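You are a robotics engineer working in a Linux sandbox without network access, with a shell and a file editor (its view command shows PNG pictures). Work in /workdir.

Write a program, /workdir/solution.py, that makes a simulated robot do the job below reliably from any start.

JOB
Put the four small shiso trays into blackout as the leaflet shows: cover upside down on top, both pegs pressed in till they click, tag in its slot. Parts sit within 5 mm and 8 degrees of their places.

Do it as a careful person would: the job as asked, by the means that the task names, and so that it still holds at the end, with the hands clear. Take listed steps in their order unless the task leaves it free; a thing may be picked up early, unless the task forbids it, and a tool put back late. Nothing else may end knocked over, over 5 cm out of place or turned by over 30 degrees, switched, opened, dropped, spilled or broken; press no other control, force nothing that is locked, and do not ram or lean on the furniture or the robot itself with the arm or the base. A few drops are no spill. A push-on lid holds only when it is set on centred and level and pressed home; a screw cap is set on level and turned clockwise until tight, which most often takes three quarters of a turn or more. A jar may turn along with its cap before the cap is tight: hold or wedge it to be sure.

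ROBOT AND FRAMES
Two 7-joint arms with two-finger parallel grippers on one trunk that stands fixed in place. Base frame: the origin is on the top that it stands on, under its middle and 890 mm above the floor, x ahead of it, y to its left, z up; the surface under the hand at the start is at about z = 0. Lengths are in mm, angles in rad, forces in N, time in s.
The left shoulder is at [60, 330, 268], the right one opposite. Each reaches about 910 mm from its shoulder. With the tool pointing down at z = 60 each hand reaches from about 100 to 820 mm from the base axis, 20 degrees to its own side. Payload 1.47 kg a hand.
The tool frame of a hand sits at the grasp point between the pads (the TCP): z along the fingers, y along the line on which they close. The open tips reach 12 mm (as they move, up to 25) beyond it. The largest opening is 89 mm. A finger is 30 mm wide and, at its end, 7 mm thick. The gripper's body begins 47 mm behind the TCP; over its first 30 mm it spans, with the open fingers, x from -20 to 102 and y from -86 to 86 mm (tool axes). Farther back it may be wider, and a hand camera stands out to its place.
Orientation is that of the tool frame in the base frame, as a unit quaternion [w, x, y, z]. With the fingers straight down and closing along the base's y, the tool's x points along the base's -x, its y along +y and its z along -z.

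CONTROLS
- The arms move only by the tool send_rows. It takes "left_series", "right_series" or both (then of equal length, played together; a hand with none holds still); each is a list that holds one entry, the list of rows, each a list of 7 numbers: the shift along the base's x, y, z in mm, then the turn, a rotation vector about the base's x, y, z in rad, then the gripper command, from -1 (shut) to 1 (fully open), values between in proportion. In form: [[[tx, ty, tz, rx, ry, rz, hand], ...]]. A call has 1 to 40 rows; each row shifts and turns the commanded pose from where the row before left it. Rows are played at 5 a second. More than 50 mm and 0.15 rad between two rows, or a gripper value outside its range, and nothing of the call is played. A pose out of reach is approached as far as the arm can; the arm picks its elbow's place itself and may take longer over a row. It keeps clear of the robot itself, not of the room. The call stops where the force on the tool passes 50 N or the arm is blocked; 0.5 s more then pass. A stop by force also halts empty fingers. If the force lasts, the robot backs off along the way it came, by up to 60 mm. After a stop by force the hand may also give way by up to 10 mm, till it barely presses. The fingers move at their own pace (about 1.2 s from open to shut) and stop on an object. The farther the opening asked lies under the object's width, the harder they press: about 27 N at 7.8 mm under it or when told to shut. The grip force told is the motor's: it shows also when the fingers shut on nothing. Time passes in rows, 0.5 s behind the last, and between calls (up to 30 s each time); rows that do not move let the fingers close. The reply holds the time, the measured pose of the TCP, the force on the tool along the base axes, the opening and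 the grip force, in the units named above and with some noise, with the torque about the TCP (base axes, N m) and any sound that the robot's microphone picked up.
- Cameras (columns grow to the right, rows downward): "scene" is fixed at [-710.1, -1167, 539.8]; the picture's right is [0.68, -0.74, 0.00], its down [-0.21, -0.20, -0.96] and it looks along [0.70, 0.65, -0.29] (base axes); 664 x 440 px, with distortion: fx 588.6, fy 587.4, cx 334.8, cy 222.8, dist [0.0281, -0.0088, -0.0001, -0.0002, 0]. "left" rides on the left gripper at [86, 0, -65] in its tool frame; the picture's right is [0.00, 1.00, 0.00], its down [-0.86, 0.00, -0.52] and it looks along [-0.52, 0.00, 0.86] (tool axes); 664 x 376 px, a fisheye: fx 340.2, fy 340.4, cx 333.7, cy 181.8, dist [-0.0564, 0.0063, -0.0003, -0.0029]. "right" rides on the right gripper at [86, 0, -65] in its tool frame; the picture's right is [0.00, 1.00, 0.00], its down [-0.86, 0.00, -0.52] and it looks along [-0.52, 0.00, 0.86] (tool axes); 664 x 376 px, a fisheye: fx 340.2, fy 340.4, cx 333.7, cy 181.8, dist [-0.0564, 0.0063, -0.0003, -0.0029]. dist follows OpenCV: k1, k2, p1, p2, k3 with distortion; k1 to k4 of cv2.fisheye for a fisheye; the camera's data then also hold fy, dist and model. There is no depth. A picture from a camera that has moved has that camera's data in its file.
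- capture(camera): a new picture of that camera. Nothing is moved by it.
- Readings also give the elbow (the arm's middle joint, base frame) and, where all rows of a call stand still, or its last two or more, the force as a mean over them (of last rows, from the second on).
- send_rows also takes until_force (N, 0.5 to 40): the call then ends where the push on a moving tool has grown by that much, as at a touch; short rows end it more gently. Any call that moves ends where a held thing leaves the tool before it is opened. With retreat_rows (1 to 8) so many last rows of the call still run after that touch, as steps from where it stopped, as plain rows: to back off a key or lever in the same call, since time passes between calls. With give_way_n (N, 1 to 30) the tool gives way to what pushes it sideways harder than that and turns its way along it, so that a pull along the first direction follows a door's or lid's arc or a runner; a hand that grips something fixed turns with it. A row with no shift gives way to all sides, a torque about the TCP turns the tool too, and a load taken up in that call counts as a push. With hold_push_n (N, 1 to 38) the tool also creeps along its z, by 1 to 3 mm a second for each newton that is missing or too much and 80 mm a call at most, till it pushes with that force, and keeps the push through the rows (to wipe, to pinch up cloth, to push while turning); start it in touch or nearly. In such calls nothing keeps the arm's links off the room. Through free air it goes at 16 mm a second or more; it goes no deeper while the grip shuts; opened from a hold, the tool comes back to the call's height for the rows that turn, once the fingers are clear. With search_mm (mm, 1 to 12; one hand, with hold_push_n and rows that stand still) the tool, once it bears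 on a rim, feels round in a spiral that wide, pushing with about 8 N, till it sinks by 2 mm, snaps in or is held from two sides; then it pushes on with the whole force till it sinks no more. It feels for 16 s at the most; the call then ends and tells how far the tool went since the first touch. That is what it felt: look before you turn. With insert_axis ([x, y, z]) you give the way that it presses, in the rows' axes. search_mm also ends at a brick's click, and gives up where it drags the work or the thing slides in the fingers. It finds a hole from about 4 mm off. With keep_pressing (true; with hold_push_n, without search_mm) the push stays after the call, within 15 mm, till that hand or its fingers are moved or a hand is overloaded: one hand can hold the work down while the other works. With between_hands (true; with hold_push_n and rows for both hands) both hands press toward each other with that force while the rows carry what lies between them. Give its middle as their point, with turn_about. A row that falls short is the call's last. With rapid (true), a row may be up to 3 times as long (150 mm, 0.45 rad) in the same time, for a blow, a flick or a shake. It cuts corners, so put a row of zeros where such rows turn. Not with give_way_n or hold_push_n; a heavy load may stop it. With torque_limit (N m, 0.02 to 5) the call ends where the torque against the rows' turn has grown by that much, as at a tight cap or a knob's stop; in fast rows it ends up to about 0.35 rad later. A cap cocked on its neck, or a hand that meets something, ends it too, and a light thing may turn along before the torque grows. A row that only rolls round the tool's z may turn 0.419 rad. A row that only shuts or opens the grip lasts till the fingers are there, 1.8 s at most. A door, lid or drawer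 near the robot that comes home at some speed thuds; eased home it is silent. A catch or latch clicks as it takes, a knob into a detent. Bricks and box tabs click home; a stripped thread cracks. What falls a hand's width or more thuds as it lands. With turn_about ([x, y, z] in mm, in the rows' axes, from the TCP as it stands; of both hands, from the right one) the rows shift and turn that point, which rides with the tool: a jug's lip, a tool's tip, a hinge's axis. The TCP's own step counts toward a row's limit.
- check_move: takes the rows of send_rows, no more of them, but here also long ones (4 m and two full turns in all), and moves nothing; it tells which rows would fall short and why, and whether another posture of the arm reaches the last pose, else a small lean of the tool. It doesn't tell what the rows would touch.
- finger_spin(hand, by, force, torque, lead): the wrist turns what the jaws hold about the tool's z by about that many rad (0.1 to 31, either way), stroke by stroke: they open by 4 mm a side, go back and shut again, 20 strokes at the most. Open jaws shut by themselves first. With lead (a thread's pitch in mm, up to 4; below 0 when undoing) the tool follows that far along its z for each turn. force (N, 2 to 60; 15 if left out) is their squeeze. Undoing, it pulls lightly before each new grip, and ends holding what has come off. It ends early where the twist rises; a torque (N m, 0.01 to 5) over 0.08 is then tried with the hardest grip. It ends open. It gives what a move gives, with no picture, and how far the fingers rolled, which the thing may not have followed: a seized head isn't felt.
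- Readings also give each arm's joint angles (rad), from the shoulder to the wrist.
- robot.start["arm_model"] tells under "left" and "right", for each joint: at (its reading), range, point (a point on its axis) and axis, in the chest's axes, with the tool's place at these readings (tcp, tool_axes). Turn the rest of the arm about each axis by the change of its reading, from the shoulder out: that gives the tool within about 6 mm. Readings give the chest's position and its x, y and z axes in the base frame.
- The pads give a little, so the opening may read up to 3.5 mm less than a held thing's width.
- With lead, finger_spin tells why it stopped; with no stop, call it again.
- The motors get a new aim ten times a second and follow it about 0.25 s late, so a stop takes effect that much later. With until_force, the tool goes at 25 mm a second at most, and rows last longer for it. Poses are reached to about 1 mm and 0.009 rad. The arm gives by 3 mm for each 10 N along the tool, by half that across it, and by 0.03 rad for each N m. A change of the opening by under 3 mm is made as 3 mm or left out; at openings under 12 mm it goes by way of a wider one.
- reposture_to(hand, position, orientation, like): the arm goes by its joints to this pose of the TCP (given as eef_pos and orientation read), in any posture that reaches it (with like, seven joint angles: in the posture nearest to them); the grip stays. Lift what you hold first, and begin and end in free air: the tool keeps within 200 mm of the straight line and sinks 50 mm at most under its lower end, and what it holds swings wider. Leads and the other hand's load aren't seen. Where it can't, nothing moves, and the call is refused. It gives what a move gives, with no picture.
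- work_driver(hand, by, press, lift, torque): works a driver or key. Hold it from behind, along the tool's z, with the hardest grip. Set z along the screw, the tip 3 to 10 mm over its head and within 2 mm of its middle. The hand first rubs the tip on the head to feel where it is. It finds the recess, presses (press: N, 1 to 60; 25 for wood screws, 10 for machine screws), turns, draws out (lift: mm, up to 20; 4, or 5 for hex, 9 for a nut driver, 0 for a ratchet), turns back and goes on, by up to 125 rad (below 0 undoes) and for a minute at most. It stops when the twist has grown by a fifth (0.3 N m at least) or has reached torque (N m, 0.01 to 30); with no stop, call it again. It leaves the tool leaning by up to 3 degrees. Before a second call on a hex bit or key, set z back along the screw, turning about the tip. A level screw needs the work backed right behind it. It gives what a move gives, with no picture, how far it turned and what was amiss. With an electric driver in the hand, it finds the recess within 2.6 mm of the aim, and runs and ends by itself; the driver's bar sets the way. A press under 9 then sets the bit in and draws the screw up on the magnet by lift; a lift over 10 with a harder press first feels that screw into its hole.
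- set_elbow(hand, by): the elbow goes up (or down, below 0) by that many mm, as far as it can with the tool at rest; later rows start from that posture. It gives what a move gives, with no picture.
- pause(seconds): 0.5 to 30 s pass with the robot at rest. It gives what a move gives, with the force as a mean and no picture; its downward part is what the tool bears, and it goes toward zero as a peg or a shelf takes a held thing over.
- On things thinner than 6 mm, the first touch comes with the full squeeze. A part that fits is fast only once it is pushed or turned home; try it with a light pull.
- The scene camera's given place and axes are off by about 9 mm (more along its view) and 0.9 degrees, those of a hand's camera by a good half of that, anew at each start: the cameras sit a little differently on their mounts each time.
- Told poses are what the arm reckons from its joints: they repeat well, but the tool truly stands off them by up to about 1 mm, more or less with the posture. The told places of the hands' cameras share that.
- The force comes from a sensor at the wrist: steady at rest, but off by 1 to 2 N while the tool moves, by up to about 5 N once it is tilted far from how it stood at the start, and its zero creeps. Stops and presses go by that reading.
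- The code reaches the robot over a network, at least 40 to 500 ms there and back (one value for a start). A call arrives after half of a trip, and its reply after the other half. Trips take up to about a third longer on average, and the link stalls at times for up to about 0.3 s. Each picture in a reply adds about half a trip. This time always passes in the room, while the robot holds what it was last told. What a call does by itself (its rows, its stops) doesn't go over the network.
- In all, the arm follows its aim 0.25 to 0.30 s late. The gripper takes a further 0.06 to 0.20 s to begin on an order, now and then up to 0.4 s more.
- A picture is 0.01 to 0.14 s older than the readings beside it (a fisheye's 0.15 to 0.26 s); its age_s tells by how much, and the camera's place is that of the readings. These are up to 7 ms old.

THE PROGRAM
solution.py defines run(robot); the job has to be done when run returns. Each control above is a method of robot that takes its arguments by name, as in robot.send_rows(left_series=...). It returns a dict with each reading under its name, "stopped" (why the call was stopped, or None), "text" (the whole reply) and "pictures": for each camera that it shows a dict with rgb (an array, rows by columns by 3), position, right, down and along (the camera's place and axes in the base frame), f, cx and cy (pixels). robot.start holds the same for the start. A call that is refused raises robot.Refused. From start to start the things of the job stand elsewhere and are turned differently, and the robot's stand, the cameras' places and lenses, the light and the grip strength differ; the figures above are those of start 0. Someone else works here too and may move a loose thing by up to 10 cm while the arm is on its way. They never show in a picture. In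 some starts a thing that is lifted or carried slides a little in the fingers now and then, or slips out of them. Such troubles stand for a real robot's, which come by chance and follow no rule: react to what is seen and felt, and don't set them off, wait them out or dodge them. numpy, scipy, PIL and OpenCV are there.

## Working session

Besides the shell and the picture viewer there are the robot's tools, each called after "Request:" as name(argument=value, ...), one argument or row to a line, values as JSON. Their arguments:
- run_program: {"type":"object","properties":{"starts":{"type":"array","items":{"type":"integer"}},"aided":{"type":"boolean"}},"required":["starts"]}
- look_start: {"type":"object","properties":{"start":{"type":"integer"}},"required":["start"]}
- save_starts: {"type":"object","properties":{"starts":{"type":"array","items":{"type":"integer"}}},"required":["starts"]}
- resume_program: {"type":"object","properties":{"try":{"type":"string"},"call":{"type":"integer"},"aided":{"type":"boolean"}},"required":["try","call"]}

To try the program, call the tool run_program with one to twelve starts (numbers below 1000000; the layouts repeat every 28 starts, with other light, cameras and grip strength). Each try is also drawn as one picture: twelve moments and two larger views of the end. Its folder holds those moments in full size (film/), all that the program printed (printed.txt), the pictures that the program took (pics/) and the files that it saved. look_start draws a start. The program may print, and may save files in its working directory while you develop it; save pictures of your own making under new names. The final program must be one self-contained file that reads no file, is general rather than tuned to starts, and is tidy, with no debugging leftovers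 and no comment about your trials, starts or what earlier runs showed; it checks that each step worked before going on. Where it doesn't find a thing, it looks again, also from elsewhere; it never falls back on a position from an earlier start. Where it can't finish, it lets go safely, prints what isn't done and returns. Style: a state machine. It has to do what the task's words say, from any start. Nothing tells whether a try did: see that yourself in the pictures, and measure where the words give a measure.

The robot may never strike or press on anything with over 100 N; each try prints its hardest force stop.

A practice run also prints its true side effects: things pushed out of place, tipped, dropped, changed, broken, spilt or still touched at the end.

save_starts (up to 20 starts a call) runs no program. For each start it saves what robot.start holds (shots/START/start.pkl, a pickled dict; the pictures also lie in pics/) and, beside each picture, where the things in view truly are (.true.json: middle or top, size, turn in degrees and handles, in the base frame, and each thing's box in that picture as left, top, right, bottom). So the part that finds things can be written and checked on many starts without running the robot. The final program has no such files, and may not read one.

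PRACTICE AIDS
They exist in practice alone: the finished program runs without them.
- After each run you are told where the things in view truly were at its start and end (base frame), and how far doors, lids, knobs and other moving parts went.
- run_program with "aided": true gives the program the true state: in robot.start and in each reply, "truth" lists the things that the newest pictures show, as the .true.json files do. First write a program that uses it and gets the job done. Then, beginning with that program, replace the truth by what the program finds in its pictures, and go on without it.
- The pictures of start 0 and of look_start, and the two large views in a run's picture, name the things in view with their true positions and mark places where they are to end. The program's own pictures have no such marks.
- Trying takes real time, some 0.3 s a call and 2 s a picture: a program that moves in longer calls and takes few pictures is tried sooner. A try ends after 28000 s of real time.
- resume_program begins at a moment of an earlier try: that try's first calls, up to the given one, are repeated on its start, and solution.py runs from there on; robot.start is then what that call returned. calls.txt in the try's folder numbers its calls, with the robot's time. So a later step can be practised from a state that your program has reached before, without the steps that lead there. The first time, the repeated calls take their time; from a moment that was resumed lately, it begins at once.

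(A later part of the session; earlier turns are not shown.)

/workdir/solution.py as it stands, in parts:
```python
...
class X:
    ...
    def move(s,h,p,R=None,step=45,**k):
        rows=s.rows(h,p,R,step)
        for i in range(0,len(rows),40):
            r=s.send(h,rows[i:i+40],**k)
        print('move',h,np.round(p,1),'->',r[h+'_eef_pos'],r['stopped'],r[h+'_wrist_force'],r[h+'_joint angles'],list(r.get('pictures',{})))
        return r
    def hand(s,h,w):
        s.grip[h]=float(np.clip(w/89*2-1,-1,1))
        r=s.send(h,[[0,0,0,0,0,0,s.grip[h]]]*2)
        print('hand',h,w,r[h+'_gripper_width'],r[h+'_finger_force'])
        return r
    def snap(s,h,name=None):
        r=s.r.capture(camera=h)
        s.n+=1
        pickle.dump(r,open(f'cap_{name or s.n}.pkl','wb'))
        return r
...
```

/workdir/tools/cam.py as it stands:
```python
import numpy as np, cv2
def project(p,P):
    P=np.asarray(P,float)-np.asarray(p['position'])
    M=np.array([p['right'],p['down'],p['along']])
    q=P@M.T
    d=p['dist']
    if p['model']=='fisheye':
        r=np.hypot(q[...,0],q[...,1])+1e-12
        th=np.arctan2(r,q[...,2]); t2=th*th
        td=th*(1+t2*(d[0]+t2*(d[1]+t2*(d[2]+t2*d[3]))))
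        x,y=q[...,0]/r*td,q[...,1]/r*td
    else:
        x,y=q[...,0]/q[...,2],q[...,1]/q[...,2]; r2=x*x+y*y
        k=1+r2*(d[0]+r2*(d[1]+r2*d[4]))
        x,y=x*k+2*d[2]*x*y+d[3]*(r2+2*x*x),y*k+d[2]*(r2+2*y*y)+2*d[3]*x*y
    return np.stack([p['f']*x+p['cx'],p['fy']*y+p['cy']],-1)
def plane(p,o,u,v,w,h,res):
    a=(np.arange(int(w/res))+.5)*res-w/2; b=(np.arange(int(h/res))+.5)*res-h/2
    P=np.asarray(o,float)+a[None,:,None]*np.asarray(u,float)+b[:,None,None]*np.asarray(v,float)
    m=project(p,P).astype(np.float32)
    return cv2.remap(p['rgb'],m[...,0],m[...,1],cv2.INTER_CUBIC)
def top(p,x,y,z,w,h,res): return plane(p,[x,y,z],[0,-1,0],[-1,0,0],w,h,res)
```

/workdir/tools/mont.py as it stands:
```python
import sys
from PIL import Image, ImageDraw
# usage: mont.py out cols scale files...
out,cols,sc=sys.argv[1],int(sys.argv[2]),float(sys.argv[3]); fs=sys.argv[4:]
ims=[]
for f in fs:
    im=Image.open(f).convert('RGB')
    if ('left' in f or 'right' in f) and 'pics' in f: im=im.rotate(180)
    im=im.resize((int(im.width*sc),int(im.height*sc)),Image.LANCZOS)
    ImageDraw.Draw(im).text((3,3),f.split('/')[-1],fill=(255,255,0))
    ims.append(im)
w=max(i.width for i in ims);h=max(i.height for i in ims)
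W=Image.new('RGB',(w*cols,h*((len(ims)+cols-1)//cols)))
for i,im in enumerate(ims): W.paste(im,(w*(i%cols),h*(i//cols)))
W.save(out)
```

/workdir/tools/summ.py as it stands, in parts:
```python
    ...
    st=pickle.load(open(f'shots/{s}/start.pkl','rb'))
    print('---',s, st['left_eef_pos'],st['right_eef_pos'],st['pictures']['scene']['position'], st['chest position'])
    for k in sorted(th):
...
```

View /workdir/runs/005_start0/film.png

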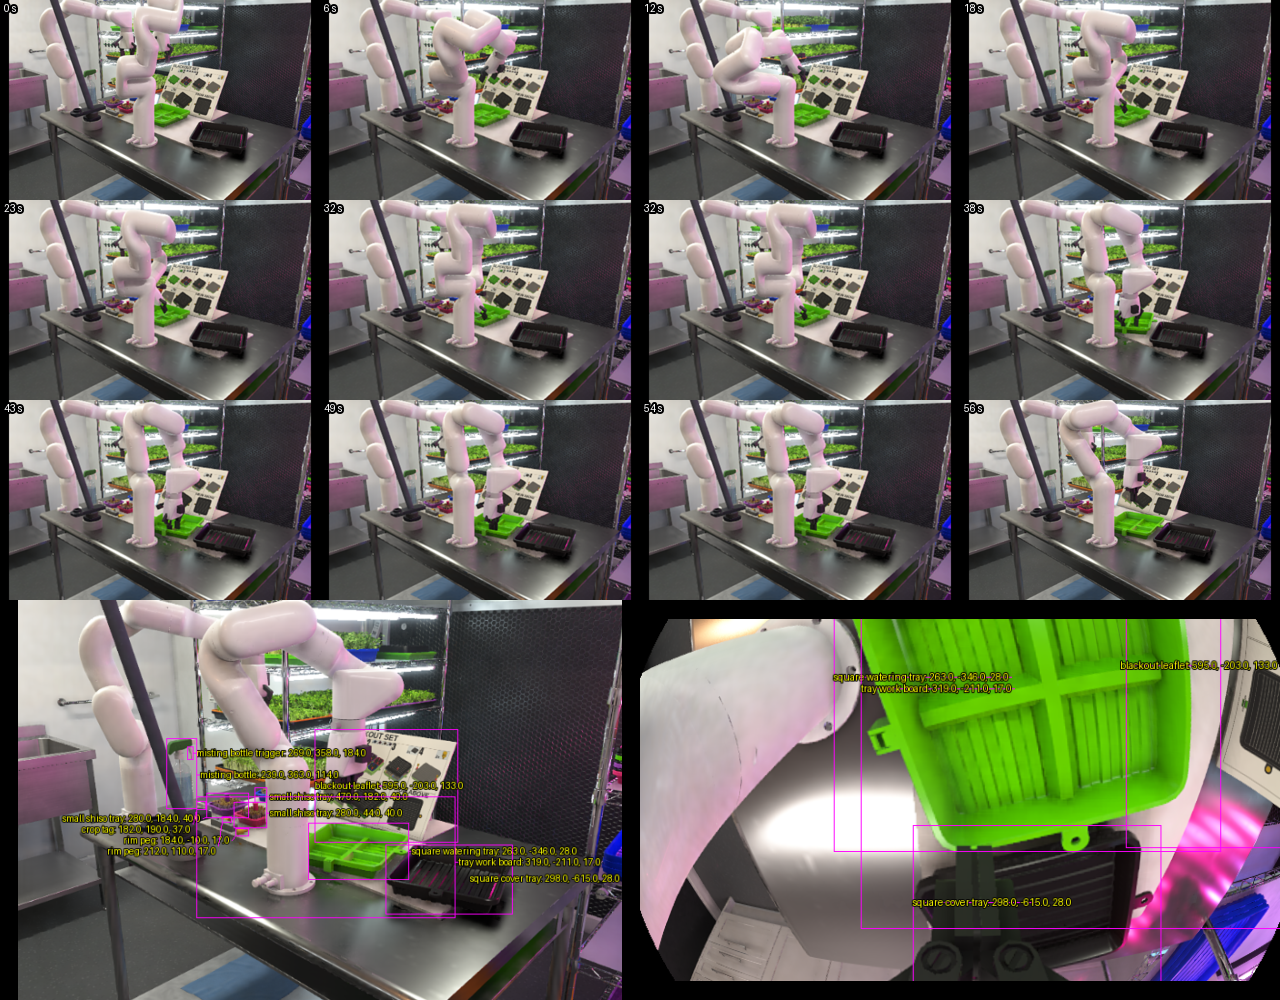

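```bash
cd /workdir; cat > tools/ba.py <<'E'
import sys; sys.path.insert(0,'tools')
from cam import *
import pickle,itertools
from scipy.spatial.transform import Rotation as Rot
from scipy.optimize import least_squares
def rays(p,uv,k=(0,0,0,0)):
    x=(uv[:,0]-p['cx']-k[1])/(p['f']*(1+k[0])); y=(uv[:,1]-p['cy']-k[2])/(p['fy']*(1+k[0]))
    td=np.hypot(x,y)+1e-12; th=td.copy(); d=np.array(p['dist'])+[k[3],0,0,0]
    for _ in range(12):
        t2=th*th; th=td/(1+t2*(d[0]+t2*(d[1]+t2*(d[2]+t2*d[3]))))
    return np.stack([x/td*np.sin(th),y/td*np.sin(th),np.cos(th)],-1)
def corrected(p,x):
    M=np.array([p['right'],p['down'],p['along']]).T
    q=dict(p); q['position']=p['position']+M@x[:3]
    M2=M@Rot.from_rotvec(x[3:6]).as_matrix()
    q['right'],q['down'],q['along']=M2.T
    return q
def solve(pics,intr=False):
    sift=cv2.SIFT_create(4000,contrastThreshold=0.015)
    F=[]
    for p in pics:
        g=cv2.cvtColor(p['rgb'],cv2.COLOR_RGB2GRAY)
        m=np.full(g.shape,255,np.uint8); m[245:,120:235]=0; m[245:,450:570]=0
        k,d=sift.detectAndCompute(cv2.resize(g,None,fx=2,fy=2,interpolation=cv2.INTER_CUBIC),cv2.resize(m,None,fx=2,fy=2))
        F.append(((np.array([a.pt for a in k])-0.25+.5)/2-.5,d))
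    M=[]
    for i,j in itertools.combinations(range(len(pics)),2):
        ms=cv2.BFMatcher().knnMatch(F[i][1],F[j][1],2)
        g=[a for a,b in ms if a.distance<0.7*b.distance]
        if len(g)>5: M.append((i,j,F[i][0][[a.queryIdx for a in g]],F[j][0][[a.trainIdx for a in g]]))
    def res(x):
        out=[]
        k=x[6:10] if intr else (0,0,0,0)
        C=[corrected(p,x) for p in pics]
        for i,j,a,b in M:
            ra=rays(C[i],a,k)@np.array([C[i]['right'],C[i]['down'],C[i]['along']])
            rb=rays(C[j],b,k)@np.array([C[j]['right'],C[j]['down'],C[j]['along']])
            t=C[j]['position']-C[i]['position']; t/=np.linalg.norm(t)
            n=np.cross(ra,rb)@t
            s=np.sqrt((np.cross(t,ra)**2).sum(1)+(np.cross(t,rb)**2).sum(1))
            out.append(n/s*340)
        return np.concatenate(out)
    x=np.zeros(10 if intr else 6)
    for fs in [3,1,.4]:
        r=least_squares(res,x,loss='cauchy',f_scale=fs,x_scale=[1,1,1,.003,.003,.003]+([.01,1,1,.01] if intr else [])); x=r.x
    e=res(x); print(len(e),(abs(e)<1).sum(),np.median(abs(e)),np.round(x,4))
    return x
if __name__=='__main__':
    pics=[pickle.load(open(f'runs/005_start0/cap_{i}.pkl','rb'))['pictures']['right'] for i in range(1,8)]
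    pics+=[pickle.load(open(f'runs/004_start0/cap_{i}.pkl','rb'))['pictures']['right'] for i in range(1,11)]
    x=solve(pics); solve(pics,True)
    np.save('view/x_right0.npy',x)
    from PIL import Image
    T=[top(corrected(pics[i],x),335,-191,48,330,330,.5) for i in [0,2,3,5]]
    Image.fromarray(np.vstack([np.hstack(T[:2]),np.hstack(T[2:])])).save('view/a.png')
    for i in range(1,8):
        s=pickle.load(open(f'runs/005_start0/pose_{i}.pkl','rb')); p=pics[i-1]
        q=s['right_orientation']; R=Rot.from_quat(q[1:]+q[:1]).as_matrix()
        print(np.round(R.T@(p['position']-s['right_eef_pos']),1),np.round(R.T@p['along'],4),np.round(R.T@p['right'],4))
E
python3 tools/ba.py
```

```text
9022 4067 1.27507823964869 [-2.5646e+00 -1.9323e+00 -1.6349e+00 -5.4000e-03 -6.9000e-03 -1.0000e-04]
9022 3808 1.538486382411062 [ 5.6800e-02  1.1840e-01  1.3501e+00 -1.0300e-02 -1.4000e-03 -4.7000e-03
 -9.6000e-03  3.6349e+00  3.0484e+00 -1.9000e-03]
[ 85.8  -1.2 -64.1] [-0.5176  0.0012  0.8556] [ 1.5e-03  1.0e+00 -5.0e-04]
[ 84.9  -0.9 -64.1] [-0.516   0.0016  0.8566] [ 0.001   1.     -0.0013]
[ 84.3  -0.1 -64.8] [-5.153e-01  5.000e-04  8.571e-01] [1.7e-03 1.0e+00 4.0e-04]
[ 84.9  -0.1 -63.9] [-5.155e-01 -1.000e-04  8.569e-01] [7.e-04 1.e+00 6.e-04]
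[ 85.1   0.5 -64. ] [-0.5185  0.0012  0.8551] [ 1.e-03  1.e+00 -7.e-04]
[ 86.    1.2 -63.3] [-5.196e-01  8.000e-04  8.544e-01] [ 0.e+00  1.e+00 -9.e-04]
[ 85.9   1.7 -63.9] [-0.5174 -0.004   0.8558] [7.0e-04 1.0e+00 5.1e-03]
```

View /workdir/view/a.png

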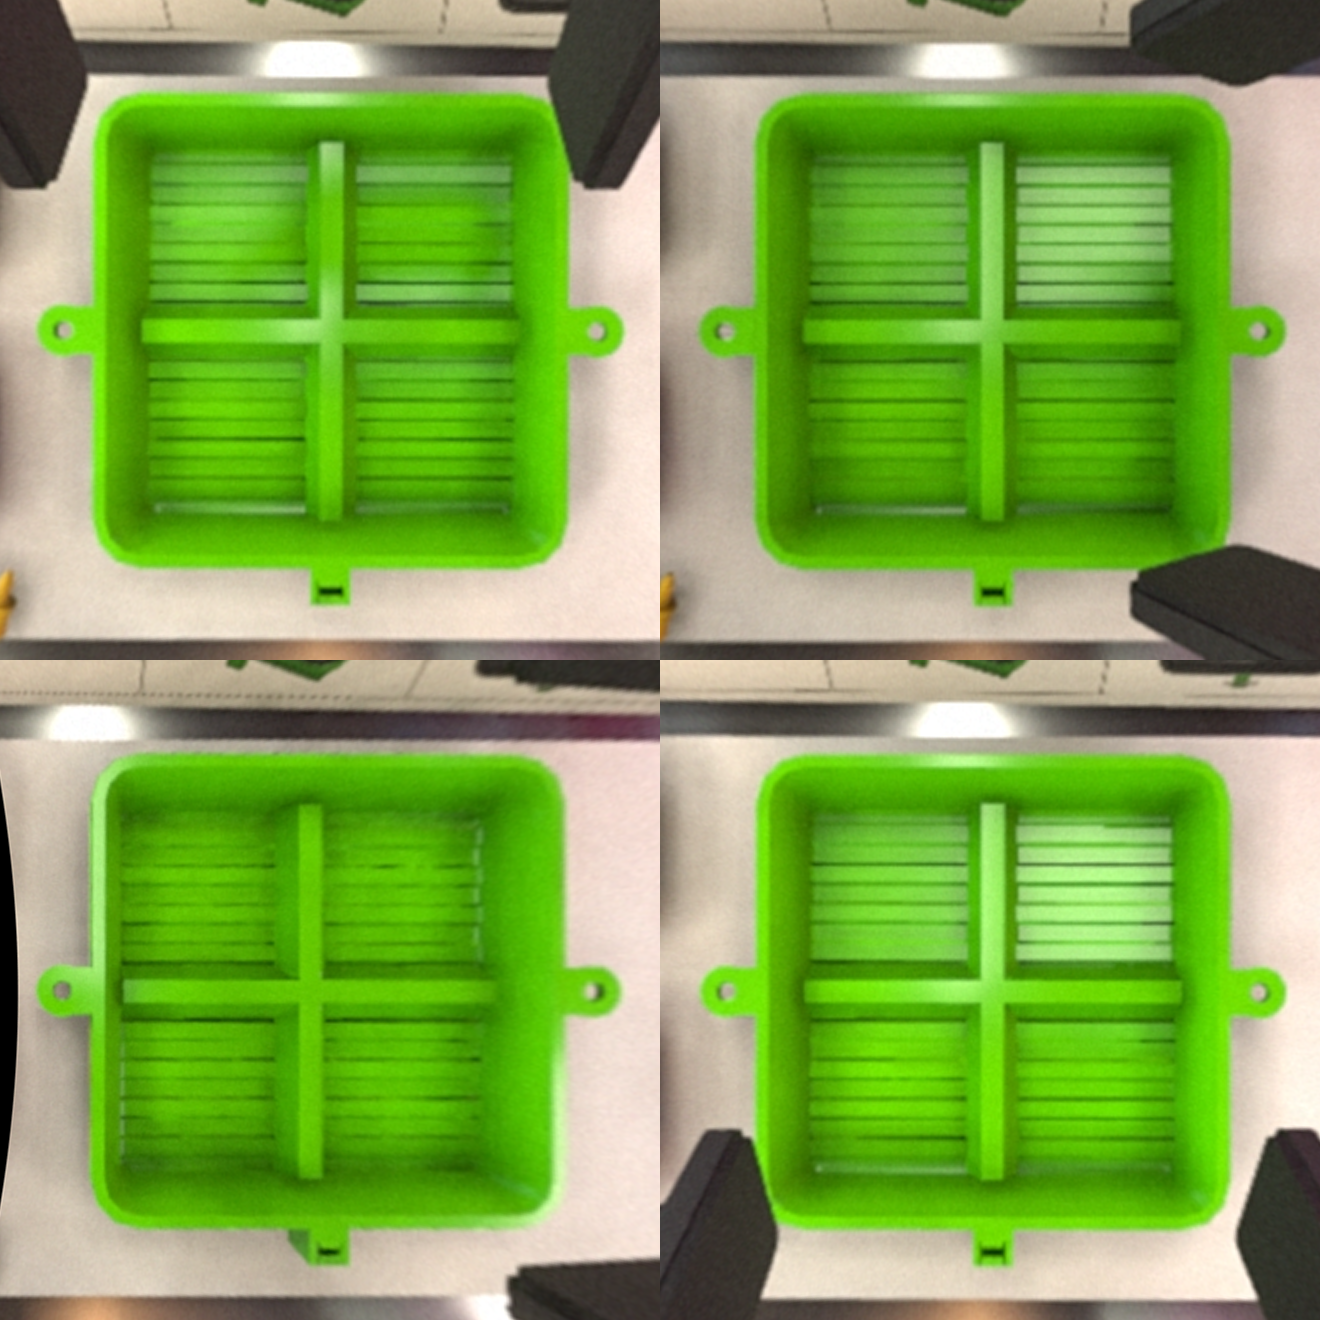

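```bash
cd /workdir; cat > tools/kin0.py <<'E'
import numpy as np,pickle,re
from scipy.spatial.transform import Rotation as Rot
st=pickle.load(open('shots/0/start.pkl','rb'))
m=st['arm_model']['right']
at=np.array(m['at']);P=np.array(m['point'])+[0,0,268];A=np.array(m['axis']);A/=np.linalg.norm(A,axis=1)[:,None]
tcp=np.array(m['tcp'])+[0,0,268];R0=Rot.from_matrix(np.array(m['tool_axes']).T).as_matrix()
def fk(q):
    R=np.eye(3);t=np.zeros(3);ax=[];pt=[]
    for i in range(7):
        ax.append(R@A[i]);pt.append(R@P[i]+t)
        Ri=Rot.from_rotvec(A[i]*(q[i]-at[i])).as_matrix()
        t=t+R@(P[i]-Ri@P[i]);R=R@Ri
    p=R@tcp+t
    J=np.vstack([np.cross(ax,p-np.array(pt)).T/300,np.array(ax).T])
    return p,R@R0,J,np.array(pt)
def follow(q,p1,R1,n=60):
    p0,Ra,_,_=fk(q);w=Rot.from_matrix(R1@Ra.T).as_rotvec()
    for k in range(1,n+1):
        pt=p0+(p1-p0)*k/n;Rt=Rot.from_rotvec(w*k/n).as_matrix()@Ra
        for _ in range(2):
            p,R,J,_=fk(q);e=np.r_[(pt-p)/300,Rot.from_matrix(Rt@R.T).as_rotvec()]
            q=q+np.linalg.pinv(J)@e
    return q
if __name__=='__main__':
  for run in ['004','005']:
    q=at.copy()
    for l in open(f'runs/{run}_start0/printed.txt'):
        if l.startswith('move right'):
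            v=[eval(x) for x in re.findall(r'\[[-0-9., e]*,[-0-9., e]*\]',l)]
            q1=np.array(v[2]);p,R,J,pt=fk(q1)
            qp=follow(q,p,R)
            print(np.round(p-v[0],1),np.round(q1,2),np.round(qp-q1,2),np.round(pt[3]),np.round(fk(qp)[3][3]))
            q=q1
            if q1[3]>3.15:break
  for q4 in [3.159,3.05,2.95]:
    q=at.copy();q[3]=q4;print(np.linalg.norm(fk(q)[3][5]-P[0]))
  print(np.round(fk(np.zeros(7))[3],1),fk(np.zeros(7))[:2])
E
python3 tools/kin0.py
```

```text
[-0.   0.1  0.2] [ 0.87 -0.62 -0.41  2.54 -0.57  0.87 -2.35] [ 0.01 -0.   -0.   -0.   -0.    0.    0.  ] [  -9. -444.  534.] [  -9. -445.  534.]
[-0.   0.4  0.1] [ 0.84 -0.5  -0.68  2.45 -0.59  0.72 -2.61] [ 0.01 -0.   -0.01 -0.   -0.01  0.    0.  ] [  14. -431.  544.] [  15. -432.  544.]
[-0.2  0.1 -0.1] [ 1.   -0.19 -0.44  2.24 -0.46  0.75 -2.31] [ 0.02 -0.   -0.02 -0.   -0.01  0.    0.  ] [  74. -351.  565.] [  74. -352.  565.]
[ 0.6 -0.3  0.1] [ 0.95 -0.14 -0.42  2.46 -0.59  0.49 -2.14] [ 0.01 -0.   -0.01 -0.   -0.    0.    0.  ] [  81. -338.  565.] [  81. -338.  565.]
[-0.1  0.4  0.1] [ 0.82 -0.38 -0.65  2.66 -0.73  0.45 -2.39] [-0.03  0.01  0.03  0.    0.02 -0.01 -0.02] [  35. -403.  555.] [  34. -400.  556.]
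[-0.4 -0.1 -0.1] [ 1.12 -0.01 -0.81  2.04  0.15  1.63 -2.86] [ 0.02 -0.   -0.02  0.   -0.   -0.    0.  ] [ 108. -317.  561.] [ 108. -318.  561.]
[-0.3  0.3 -0. ] [ 1.21 -0.14 -0.77  2.68  0.16  1.07 -2.78] [-0.04  0.01  0.04 -0.    0.01  0.   -0.01] [  93. -347.  563.] [  92. -345.  564.]
[0.  0.3 0.2] [ 0.95 -0.79 -0.36  3.04 -0.33  0.88 -2.24] [-0.    0.    0.01  0.    0.   -0.   -0.  ] [ -27. -483.  508.] [ -27. -482.  509.]
[-0.4 -0.1 -0.1] [ 1.32 -1.01 -1.35  1.88 -0.9   2.12 -2.99] [-0.07  0.72 -0.34  0.08  0.42 -0.44 -0.45] [  49. -577.  433.] [  81. -432.  547.]
[0.6 0.  0.2] [ 0.7  -1.46 -1.23  2.5  -1.23  1.69 -3.05] [ 0.   -0.01  0.   -0.   -0.    0.01  0.  ] [-129. -554.  317.] [-129. -555.  315.]
[0.6 0.6 0.5] [ 1.02 -0.   -0.71  1.98  0.16  1.68 -2.86] [ 0. -0. -0. -0. -0. -0.  0.] [ 110. -315.  561.] [ 110. -315.  561.]
[0.1 0.  0.3] [ 0.86 -0.5  -0.55  2.39  0.09  1.34 -1.99] [-0.01  0.    0.01 -0.    0.01  0.   -0.01] [  15. -424.  547.] [  14. -422.  547.]
[ 0.  -0.1  0.4] [ 0.54 -0.8  -0.5   2.68  0.21  1.11 -1.5 ] [ 0. -0. -0.  0. -0. -0.  0.] [ -81. -443.  504.] [ -81. -444.  504.]
[ 0.6 -0.1  0.3] [ 0.6  -0.53 -0.05  2.49  0.07  1.12 -1.04] [ 0. -0. -0.  0. -0. -0.  0.] [ -23. -390.  548.] [ -23. -390.  548.]
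[ 0.3 -0.3  0.5] [ 0.36 -0.92  0.01  2.8   0.19  0.93 -0.5 ] [-0.  0.  0. -0.  0.  0. -0.] [-129. -401.  487.] [-129. -401.  487.]
[-0.2  0.4 -0.2] [ 0.22 -1.32  0.54  2.95  0.32  0.97  0.39] [-0.   -0.    0.   -0.    0.01  0.   -0.  ] [-212. -364.  385.] [-212. -363.  384.]
[ 0.7 -0.1  0.3] [-0.22 -0.62  1.52  2.85  0.46  0.21  0.88] [-0.   -0.01  0.01 -0.    0.03  0.   -0.02] [ -92. -242.  508.] [ -94. -241.  506.]
[-0.1 -0.6 -0.5] [ 0.71 -0.62 -0.3   3.16 -1.42  0.38  1.73] [-0.44 -0.06  1.26  0.1   2.03 -0.29 -1.16] [ -28. -426.  535.] [-107. -331.  515.]
134.1435980602929
166.2508050101216
195.99684241146016
[[  60.  -330.   268. ]
 [  60.  -330.   268. ]
 [  60.  -330.   561. ]
 [ 112.5 -330.   561. ]
 [  34.9 -330.   903.5]
 [  34.9 -330.   903.5]
 [ -41.1 -330.  1000.5]] (array([ -41.07302686, -330.0963479 , 1150.28112047]), array([[-1.00000000e+00, -1.64419707e-05,  5.47427938e-06],
       [ 1.64415388e-05, -9.99999997e-01, -7.88850645e-05],
       [ 5.47557639e-06, -7.88849745e-05,  9.99999997e-01]]))
```

```bash
cd /workdir
cat > tools/base2.py <<'E'
import numpy as np, cv2, pickle
from scipy.spatial.transform import Rotation as Rot
DOWN=np.diag([-1.,1.,-1.])
def rz(a): return Rot.from_rotvec([0,0,a]).as_matrix()
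def ry(a): return Rot.from_rotvec([0,a,0]).as_matrix()
def rx(a): return Rot.from_rotvec([a,0,0]).as_matrix()
D=np.pi/180
class Chain:
    def __init__(s,start,side):
        m=start['arm_model'][side]; o=np.array(start['chest position'])
        s.at=np.array(m['at']); s.lo,s.hi=np.array(m['range']).T
        s.P=np.array(m['point'])+o; s.A=np.array(m['axis']); s.A/=np.linalg.norm(s.A,axis=1)[:,None]
        s.tcp=np.array(m['tcp'])+o; s.R0=Rot.from_matrix(np.array(m['tool_axes']).T).as_matrix()
        s.K=np.array([np.cross(np.eye(3),a) for a in s.A]); s.K2=s.K@s.K
    def fk(s,q):
        n=len(q); R=np.tile(np.eye(3),(n,1,1)); t=np.zeros((n,3)); ax=np.empty((n,7,3)); pt=np.empty((n,7,3))
        d=q-s.at; sn,cs=np.sin(d),1-np.cos(d)
        for i in range(7):
            ax[:,i]=R@s.A[i]; pt[:,i]=R@s.P[i]+t
            R=R@(np.eye(3)+sn[:,i,None,None]*s.K[i]+cs[:,i,None,None]*s.K2[i])
            t=pt[:,i]-R@s.P[i]
        return R@s.tcp+t,R@s.R0,ax,pt
    def ik(s,p,R,n=60,seed=0):
        rng=np.random.default_rng(seed)
        q=rng.uniform(s.lo*.8,s.hi*.8,(n,7)); q[:,1]*=.5; q[:,3]=rng.uniform(1,2.8,n)
        for it in range(60):
            pp,RR,ax,pt=s.fk(q)
            e=np.c_[(p-pp)/300,Rot.from_matrix(R@RR.transpose(0,2,1)).as_rotvec()]
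            J=np.concatenate([np.cross(ax,pp[:,None]-pt)/300,ax],2).transpose(0,2,1)
            dq=(J.transpose(0,2,1)@np.linalg.solve(J@J.transpose(0,2,1)+1e-3*np.eye(6),e[...,None]))[...,0]
            dq/=np.maximum(1,abs(dq).max(1)/.4)[:,None]
            q=np.clip(q+dq,s.lo+.15,s.hi-.1)
        ok=np.linalg.norm(e,axis=1)<2e-3
        return q[ok],pt[ok]
class X:
    def __init__(s,robot):
        s.r=robot; s.last=robot.start; s.grip={'left':1.,'right':1.}; s.n=0
        s.ch={h:Chain(robot.start,h) for h in s.grip}
    def pose(s,h):
        q=s.last[h+'_orientation']
        return np.array(s.last[h+'_eef_pos'],float),Rot.from_quat([q[1],q[2],q[3],q[0]]).as_matrix()
    def rows(s,h,p,R,step=45,turn=0.14):
        p0,R0=s.pose(h)
        if R is None: R=R0
        d=np.array(p,float)-p0; w=Rot.from_matrix(R@R0.T).as_rotvec()
        n=int(max(1,np.ceil(np.linalg.norm(d)/step),np.ceil(np.linalg.norm(w)/turn)))
        return [[*map(float,d/n),*map(float,w/n),s.grip[h]]]*n
    def send(s,h,rows,**k):
        s.last=s.r.send_rows(**{h+'_series':[rows]},**k)
        return s.last
    def show(s,tag,h):
        r=s.last
        print(tag,h,r['t'],r[h+'_eef_pos'],r['stopped'],'F',r[h+'_wrist_force'],'M',r[h+'_moment'],'w',r[h+'_gripper_width'],r[h+'_finger_force'],'q',np.round(r[h+'_joint angles'],2).tolist())
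    def move(s,h,p,R=None,step=45,turn=.14,**k):
        rows=s.rows(h,p,R,step,turn)
        for i in range(0,len(rows),40):
            r=s.send(h,rows[i:i+40],**k)
        s.show(f'move {np.round(p,1)}',h)
        if not k and np.linalg.norm(s.pose(h)[0]-p)>12: raise RuntimeError('short')
        return r
    def go(s,h,p,R):
        q,pt=s.ch[h].ik(np.array(p,float),R)
        cur=np.array(s.last[h+'_joint angles'])
        cost=np.linalg.norm(q-cur,axis=1)*.3-pt[:,3,2]/100+abs(q[:,4])*.5
        for i in np.argsort(cost)[:4]:
            try:
                s.last=s.r.reposture_to(hand=h,position=[float(v) for v in p],orientation=[float(v) for v in np.roll(Rot.from_matrix(R).as_quat(),1)],like=q[i].tolist())
                s.show(f'go {np.round(p,1)} {np.round(q[i],2)}',h); return
            except s.r.Refused as e: print('refused',e)
        raise RuntimeError('no posture')
    def hand(s,h,w):
        s.grip[h]=float(np.clip(w/89*2-1,-1,1))
        r=s.send(h,[[0,0,0,0,0,0,s.grip[h]]]*3)
        s.show(f'hand {w}',h)
        return r
    def pause(s,t=.5):
        s.last=s.r.pause(seconds=t)
    def snap(s,h,name=None):
        s.pause()
        r=s.r.capture(camera=h)
        s.n+=1
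        r['state']=s.last
        pickle.dump(r,open(f'cap_{name or s.n}.pkl','wb'))
        return r
    def truth(s,name):
        t=[t for t in s.last['truth'] if name in t['name']]
        for a in t: print('   TRUE',a['name'],a['centre'],a['yaw'],a['tilt'],a['foot_top_z'])
        return t
    def view(s,h,tgt,dist,yaw,pitch,go=False):
        R=rz(yaw*D)@ry((31.2-pitch)*D)@DOWN
        cam=np.array(tgt,float)-R@np.array([-0.518,0,0.855])*dist
        (s.go if go else s.move)(h,cam-R@np.array([86,0,-65.]),R)
        return s.snap(h)
E
cat tools/base2.py > solution.py; cat >> solution.py <<'E'
def run(robot):
    x=X(robot)
    # finger length
    x.go('right',[400,-400,150],rz(-90*D)@DOWN)
    x.move('right',[455,-385,100],rz(-90*D)@DOWN)
    for w in [70,50,30,16,0]:
        x.move('right',[455,-385,45],rz(-90*D)@DOWN)
        x.hand('right',w)
        x.send('right',[[0,0,-1,0,0,0,x.grip['right']]]*35,until_force=3)
        x.pause(); x.show('touch','right')
    x.move('right',[455,-385,200])
    # gripper pictures: right gripper seen by the left camera
    x.go('left',[330,200,400],DOWN)
    x.go('right',[380,-100,300],rz(-90*D)@DOWN)
    x.view('left',[380,-100,350],260,-90,90,True)
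    for w in [16,40,89]:
        x.hand('right',w); x.snap('left'); x.snap('right')
    x.hand('right',40)
    x.go('right',[380,-100,300],rz(-180*D)@DOWN)
    x.snap('left')
    x.view('left',[380,-100,480],330,-90,90,True)
    x.go('right',[380,-100,300],rz(-90*D)@DOWN)
    x.snap('left')
    x.go('right',[380,-400,300],rz(-90*D)@DOWN)
    x.hand('right',89)
    # pole
    x.view('left',[-30,0,150],450,-150,60,True)
    x.view('right',[-30,0,150],450,150,60,True)
    x.snap('scene')
E
```

```text
(no output)
```

Request:
run_program(
  starts=[0],
  aided=true,
)

```text
start 0: the program ran to its end; ended at 98 s after 63 calls; force stops 0; side effects: none; picture: runs/006_start0/film.png
truly, at the start (base frame, mm): square watering tray middle [326.0, -191.0, 28.0], turned -90.0 degrees; small shiso tray middle [280.0, 184.0, 40.0], turned -91.0 degrees; small shiso tray middle [418.0, 44.0, 40.0], turned 0.0 degrees; small shiso tray middle [280.0, 44.0, 40.0], turned 91.0 degrees; small shiso tray middle [479.0, 182.0, 40.0], turned 108.0 degrees; square cover tray middle [295.0, -588.0, 28.0], turned -157.0 degrees; crop tag middle [182.0, 189.0, 37.0], turned -90.0 degrees; rim peg middle [185.0, -7.0, 17.0], turned 174.0 degrees; rim peg middle [209.0, 110.0, 17.0], turned -83.0 degrees; misting bottle trigger middle [269.0, 358.0, 184.0], turned to -0.0 degrees (shut 0.0, open 20.0); tray work board middle [319.0, -211.0, 17.0], turned -90.0 degrees; misting bottle middle [239.0, 363.0, 114.0], turned 170.0 degrees; blackout leaflet middle [595.0, -203.0, 133.0], turned -91.0 degrees
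truly, at the end (base frame, mm): square watering tray middle [326.0, -191.0, 28.0], turned -90.0 degrees; small shiso tray middle [280.0, 184.0, 40.0], turned -91.0 degrees; small shiso tray middle [418.0, 44.0, 40.0], turned 0.0 degrees; small shiso tray middle [280.0, 44.0, 40.0], turned 91.0 degrees; small shiso tray middle [479.0, 182.0, 40.0], turned 108.0 degrees; square cover tray middle [295.0, -588.0, 28.0], turned -157.0 degrees; crop tag middle [182.0, 189.0, 37.0], turned -90.0 degrees; rim peg middle [184.0, -10.0, 17.0], turned -111.0 degrees; rim peg middle [212.0, 110.0, 17.0], turned 6.0 degrees; misting bottle trigger middle [269.0, 358.0, 184.0], turned to -0.0 degrees (shut 0.0, open 20.0); misting bottle middle [239.0, 363.0, 114.0], turned 170.0 degrees; tray work board middle [319.0, -211.0, 17.0], turned -90.0 degrees
truly, parts that move: misting bottle trigger turns from 0 (shut) to 20 (open) degrees: -0 at the start, -0 to -0 on the way, -0 at the end
0 400] [ 0.72 -0.58 -0.17  2.06 -0.09  1.65 -2.58] left 44.8 [329.4, 200.1, 400.8] None F [0.2, 0.1, -0.2] M [-0.01, 0.03, 0.0] w 88.9 0.0 q [0.72, -0.58, -0.17, 2.06, -0.1, 1.65, -2.58]
go [ 380 -100  300] [ 0.63 -0.29 -0.    2.13 -0.    1.3  -0.95] right 47.3 [380.7, -100.7, 299.8] None F [0.0, -0.5, 0.1] M [0.09, -0.01, 0.0] w 0.0 21.9 q [0.6, -0.29, 0.02, 2.13, 0.0, 1.3, -0.95]
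go [380.   59.8 389.8] [ 0.51 -0.53 -0.19  2.38  1.    1.11  1.5 ] left 52.8 [379.9, 59.6, 390.1] None F [0.1, 0.6, 0.1] M [-0.03, 0.0, -0.02] w 88.9 0.1 q [0.49, -0.52, -0.18, 2.38, 1.0, 1.12, 1.49]
hand 16 right 56.8 [380.1, -99.5, 299.5] None F [0.2, -0.8, 0.4] M [0.12, 0.03, 0.0] w 16.1 0.1 q [0.6, -0.29, 0.02, 2.13, 0.0, 1.3, -0.95]
hand 40 right 61.5 [380.2, -99.6, 299.5] None F [0.1, -0.7, 0.4] M [0.11, 0.01, 0.0] w 39.9 0.1 q [0.6, -0.29, 0.02, 2.13, 0.0, 1.3, -0.95]
hand 89 right 66.5 [380.0, -99.6, 300.3] None F [0.1, -0.5, 0.1] M [0.07, 0.02, 0.0] w 88.5 0.2 q [0.6, -0.29, 0.02, 2.13, 0.0, 1.3, -0.95]
hand 40 right 71.4 [380.0, -99.6, 300.2] None F [0.3, -0.3, 0.4] M [0.05, 0.04, 0.01] w 39.9 0.0 q [0.6, -0.29, 0.02, 2.13, 0.0, 1.3, -0.95]
go [ 380 -100  300] [ 0.49 -0.29  0.12  2.13  0.04  1.3   0.59] right 74.1 [380.1, -100.2, 299.9] None F [0.0, -0.3, 0.3] M [0.06, 0.0, 0.0] w 39.9 0.0 q [0.45, -0.29, 0.15, 2.13, 0.05, 1.3, 0.58]
go [380.  129.7 519.8] [ 0.4  -0.53 -0.28  2.04  0.87  1.47  1.69] left 76.8 [380.0, 130.1, 519.8] None F [0.2, 0.5, 0.3] M [-0.02, 0.02, -0.04] w 88.9 0.1 q [0.39, -0.53, -0.28, 2.04, 0.88, 1.47, 1.69]
go [ 380 -100  300] [ 0.63 -0.29 -0.    2.13 -0.    1.3  -0.95] right 80.9 [380.2, -100.2, 300.2] None F [-0.1, 0.1, 0.2] M [0.0, -0.01, 0.0] w 39.9 0.0 q [0.63, -0.29, -0.0, 2.13, -0.0, 1.3, -0.95]
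go [ 380 -400  300] [ 0.01 -0.53 -0.18  2.32 -0.09  1.35 -1.69] right 84.8 [380.8, -399.8, 299.9] None F [-0.2, -0.1, 0.3] M [0.02, -0.03, 0.0] w 39.9 0.1 q [0.03, -0.53, -0.19, 2.31, -0.1, 1.35, -1.69]
hand 89 right 87.7 [379.9, -400.4, 299.8] None F [0.1, -0.2, 0.1] M [0.03, 0.01, -0.01] w 88.9 0.1 q [0.03, -0.53, -0.19, 2.32, -0.1, 1.35, -1.69]
go [215.  141.5 359.3] [ 0.61 -0.64 -0.11  2.26  0.37  1.77  1.08] left 89.5 [214.8, 141.6, 359.2] None F [0.4, 0.3, 0.2] M [-0.03, 0.05, 0.02] w 88.9 0.0 q [0.58, -0.64, -0.09, 2.26, 0.38, 1.78, 1.06]
go [ 215.  -141.5  359.3] [ 0.46 -0.63 -0.01  2.26  0.41  1.8   1.01] right 94.9 [214.5, -141.3, 359.2] None F [0.4, -0.1, 0.4] M [0.0, 0.02, 0.01] w 88.9 0.1 q [0.43, -0.64, 0.01, 2.26, 0.42, 1.8, 1.0]
```

```bash
cd /workdir; grep touch runs/006_start0/printed.txt | cut -c1-130; cat > tools/g.py <<'E'
import sys; sys.path.insert(0,'tools')
from cam import *
import pickle
from PIL import Image
def L(i): 
    r=pickle.load(open(f'runs/006_start0/cap_{i}.pkl','rb')); return list(r['pictures'].values())[0]
def grid(im,res,step,ox,oy):
    im=im.copy();h,w=im.shape[:2]
    for k in range(-40,41):
        x=int(ox+k*step/res); y=int(oy+k*step/res)
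        c=(255,0,0) if k%5==0 else (0,160,255)
        o=im.copy(); cv2.line(o,(x,0),(x,h),c,1); cv2.line(o,(0,y),(w,y),c,1); im=cv2.addWeighted(im,.7,o,.3,0)
    return im
if __name__=='__main__':
    T=[grid(plane(L(i),[380,-99.6,380],[-1,0,0],[0,0,-1],240,260,.5),.5,20,240,260+160) for i in [2,4,6]]
    T+=[grid(plane(L(8),[420,-99.6,380],[-1,0,0],[0,0,-1],240,260,.5),.5,20,240+80,260+160)]
    T2=[grid(plane(L(i),[380,-100,480],[-1,0,0],[0,0,-1],480,450,.75),.75,20,320,300+240) for i in [9,10]]
    a=np.hstack(T); b=np.hstack(T2+[cv2.resize(L(3)['rgb'],(640,600))])
    Image.fromarray(np.vstack([a,b])).save('view/a.png')
E
python3 tools/g.py; ls runs/006_start0/pics | grep png | tail -4
```

```text
touch right 12.1 [454.6, -385.6, 27.1] None F [-0.1, -0.1, 0.5] M [0.02, 0.01, 0.0] w 70.0 0.5 q [0.18, 0.18, -0.3, 2.52, 0.12, 0.
touch right 19.9 [455.3, -385.1, 31.1] None F [-0.2, 0.1, 0.7] M [0.01, -0.01, -0.01] w 50.0 0.1 q [0.18, 0.17, -0.3, 2.51, 0.12, 
touch right 27.2 [455.2, -384.5, 33.2] None F [-0.3, -0.2, 0.4] M [0.04, -0.05, 0.0] w 30.1 0.0 q [0.18, 0.16, -0.3, 2.51, 0.1, 0.
touch right 34.5 [455.4, -384.9, 33.5] None F [0.2, -0.2, 0.4] M [0.07, 0.03, 0.0] w 16.1 0.0 q [0.17, 0.16, -0.3, 2.51, 0.11, 0.4
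touch right 41.9 [454.5, -385.4, 32.6] None F [-0.2, -0.1, 0.5] M [0.02, -0.01, -0.01] w 0.0 22.1 q [0.17, 0.17, -0.3, 2.5, 0.11, 
066_left.png
072_left.png
076_right.png
078_scene.png
```

View /workdir/view/a.png

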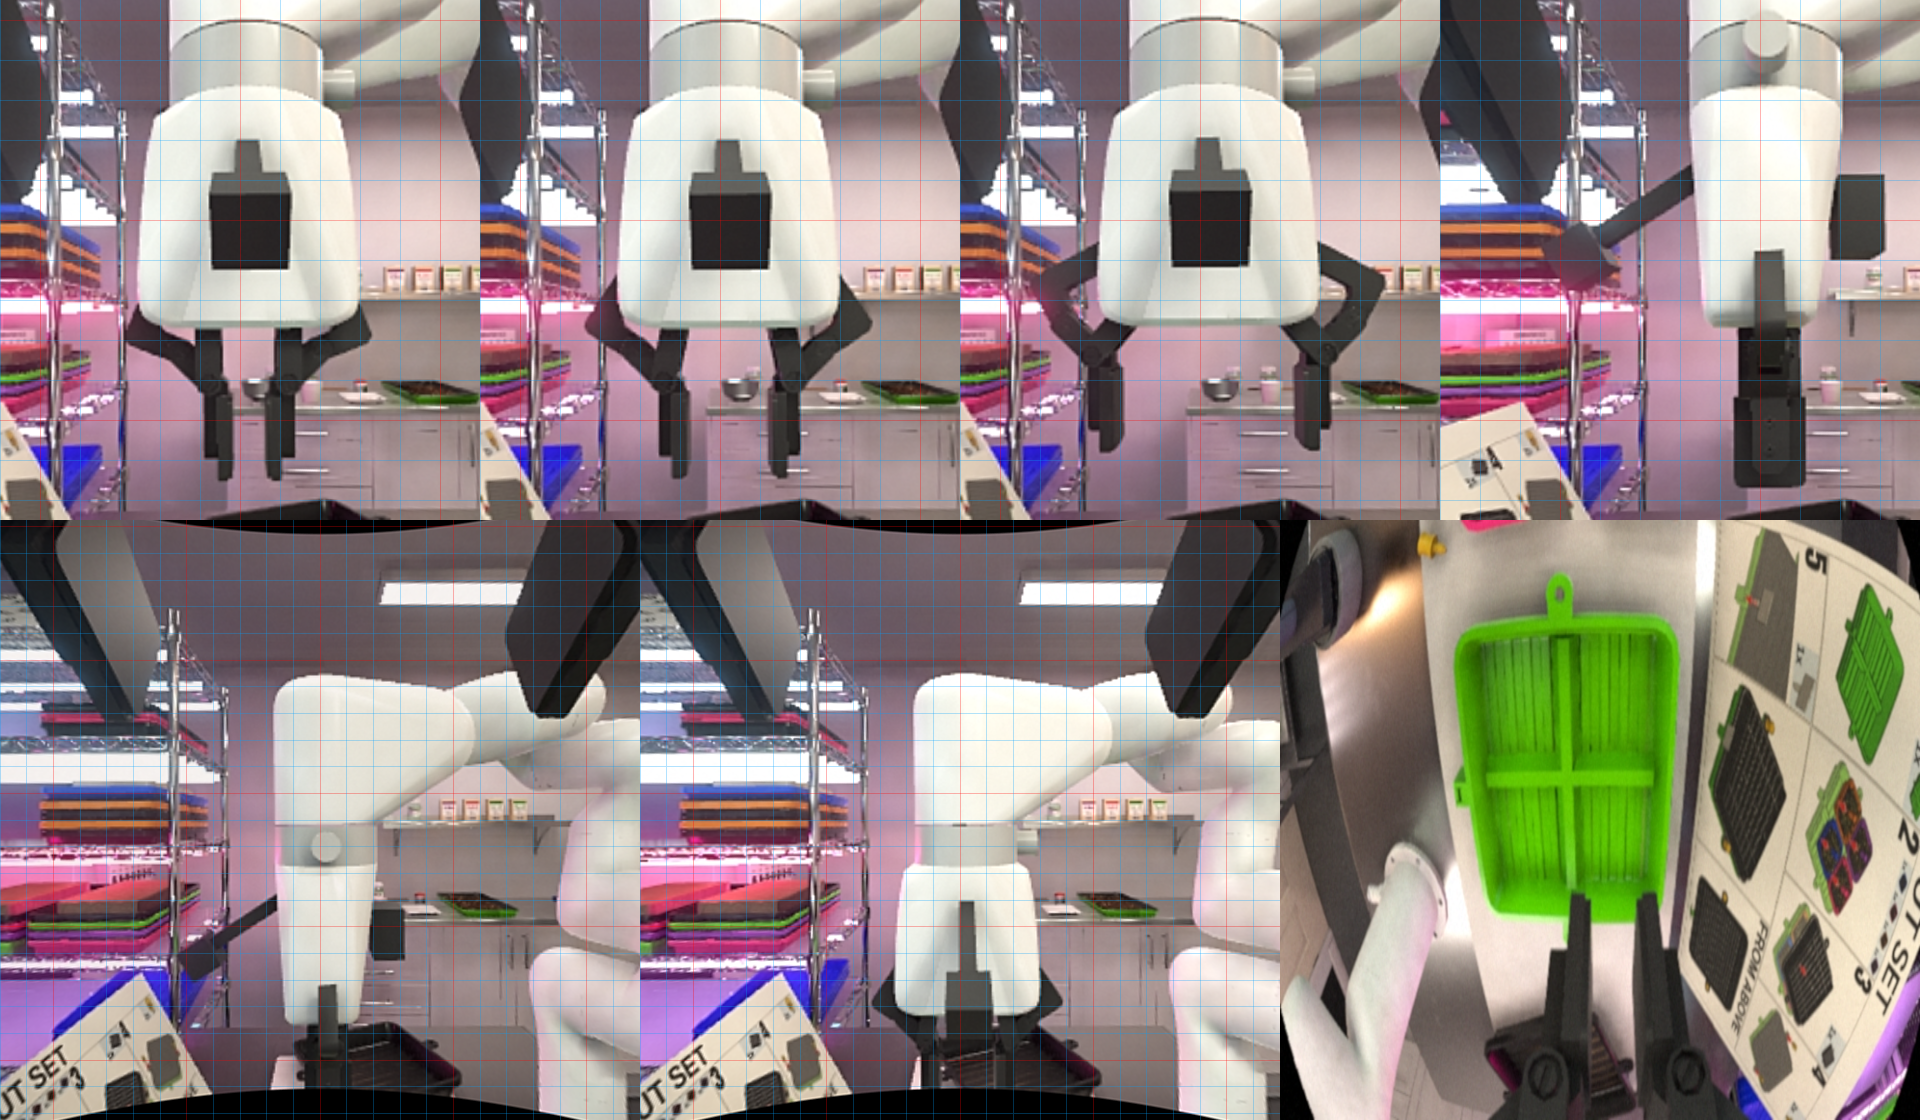

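```bash
cd /workdir
P=runs/006_start0/pics; python3 tools/mont.py view/b.png 3 1 $P/072_left.png $P/076_right.png $P/078_scene.png
cat tools/base2.py > solution.py; cat >> solution.py <<'E'
def run(robot):
    x=X(robot)
    # start 3: cover at (276,-580) yaw 89 ; green 331,-180
    C=np.array([276,-580,48.])
    x.view('right',C,300,0,0,True)
    x.view('right',C,300,-90,0)
    x.view('right',C,300,-180,0)
    x.go('right',[480,-600,200],rz(-180*D)@DOWN)
    x.view('right',[396,-460,30],140,-180,65,True)
    x.go('right',[480,-500,250],rz(-180*D)@DOWN)
    x.view('left',[423,55,50],170,-180,0,True)
    x.view('left',[423,55,50],170,-90,0)
    x.view('left',[285,55,40],170,-180,30)
    x.go('left',[450,150,250],rz(-180*D)@DOWN)
    x.view('left',[187,85,40],150,-150,35,True)
    x.go('left',[400,100,300],rz(-90*D)@DOWN)
    x.go('right',[300,-450,300],rz(-90*D)@DOWN)
    x.go('left',[400,300,400],rz(-90*D)@DOWN)
    x.view('right',[187,85,40],150,0,0,True)
    x.view('right',[187,85,40],150,0,60)
    x.view('right',[187,200,40],130,0,60)
    x.view('right',[187,200,50],130,0,0)
E
```

```text
(no output)
```

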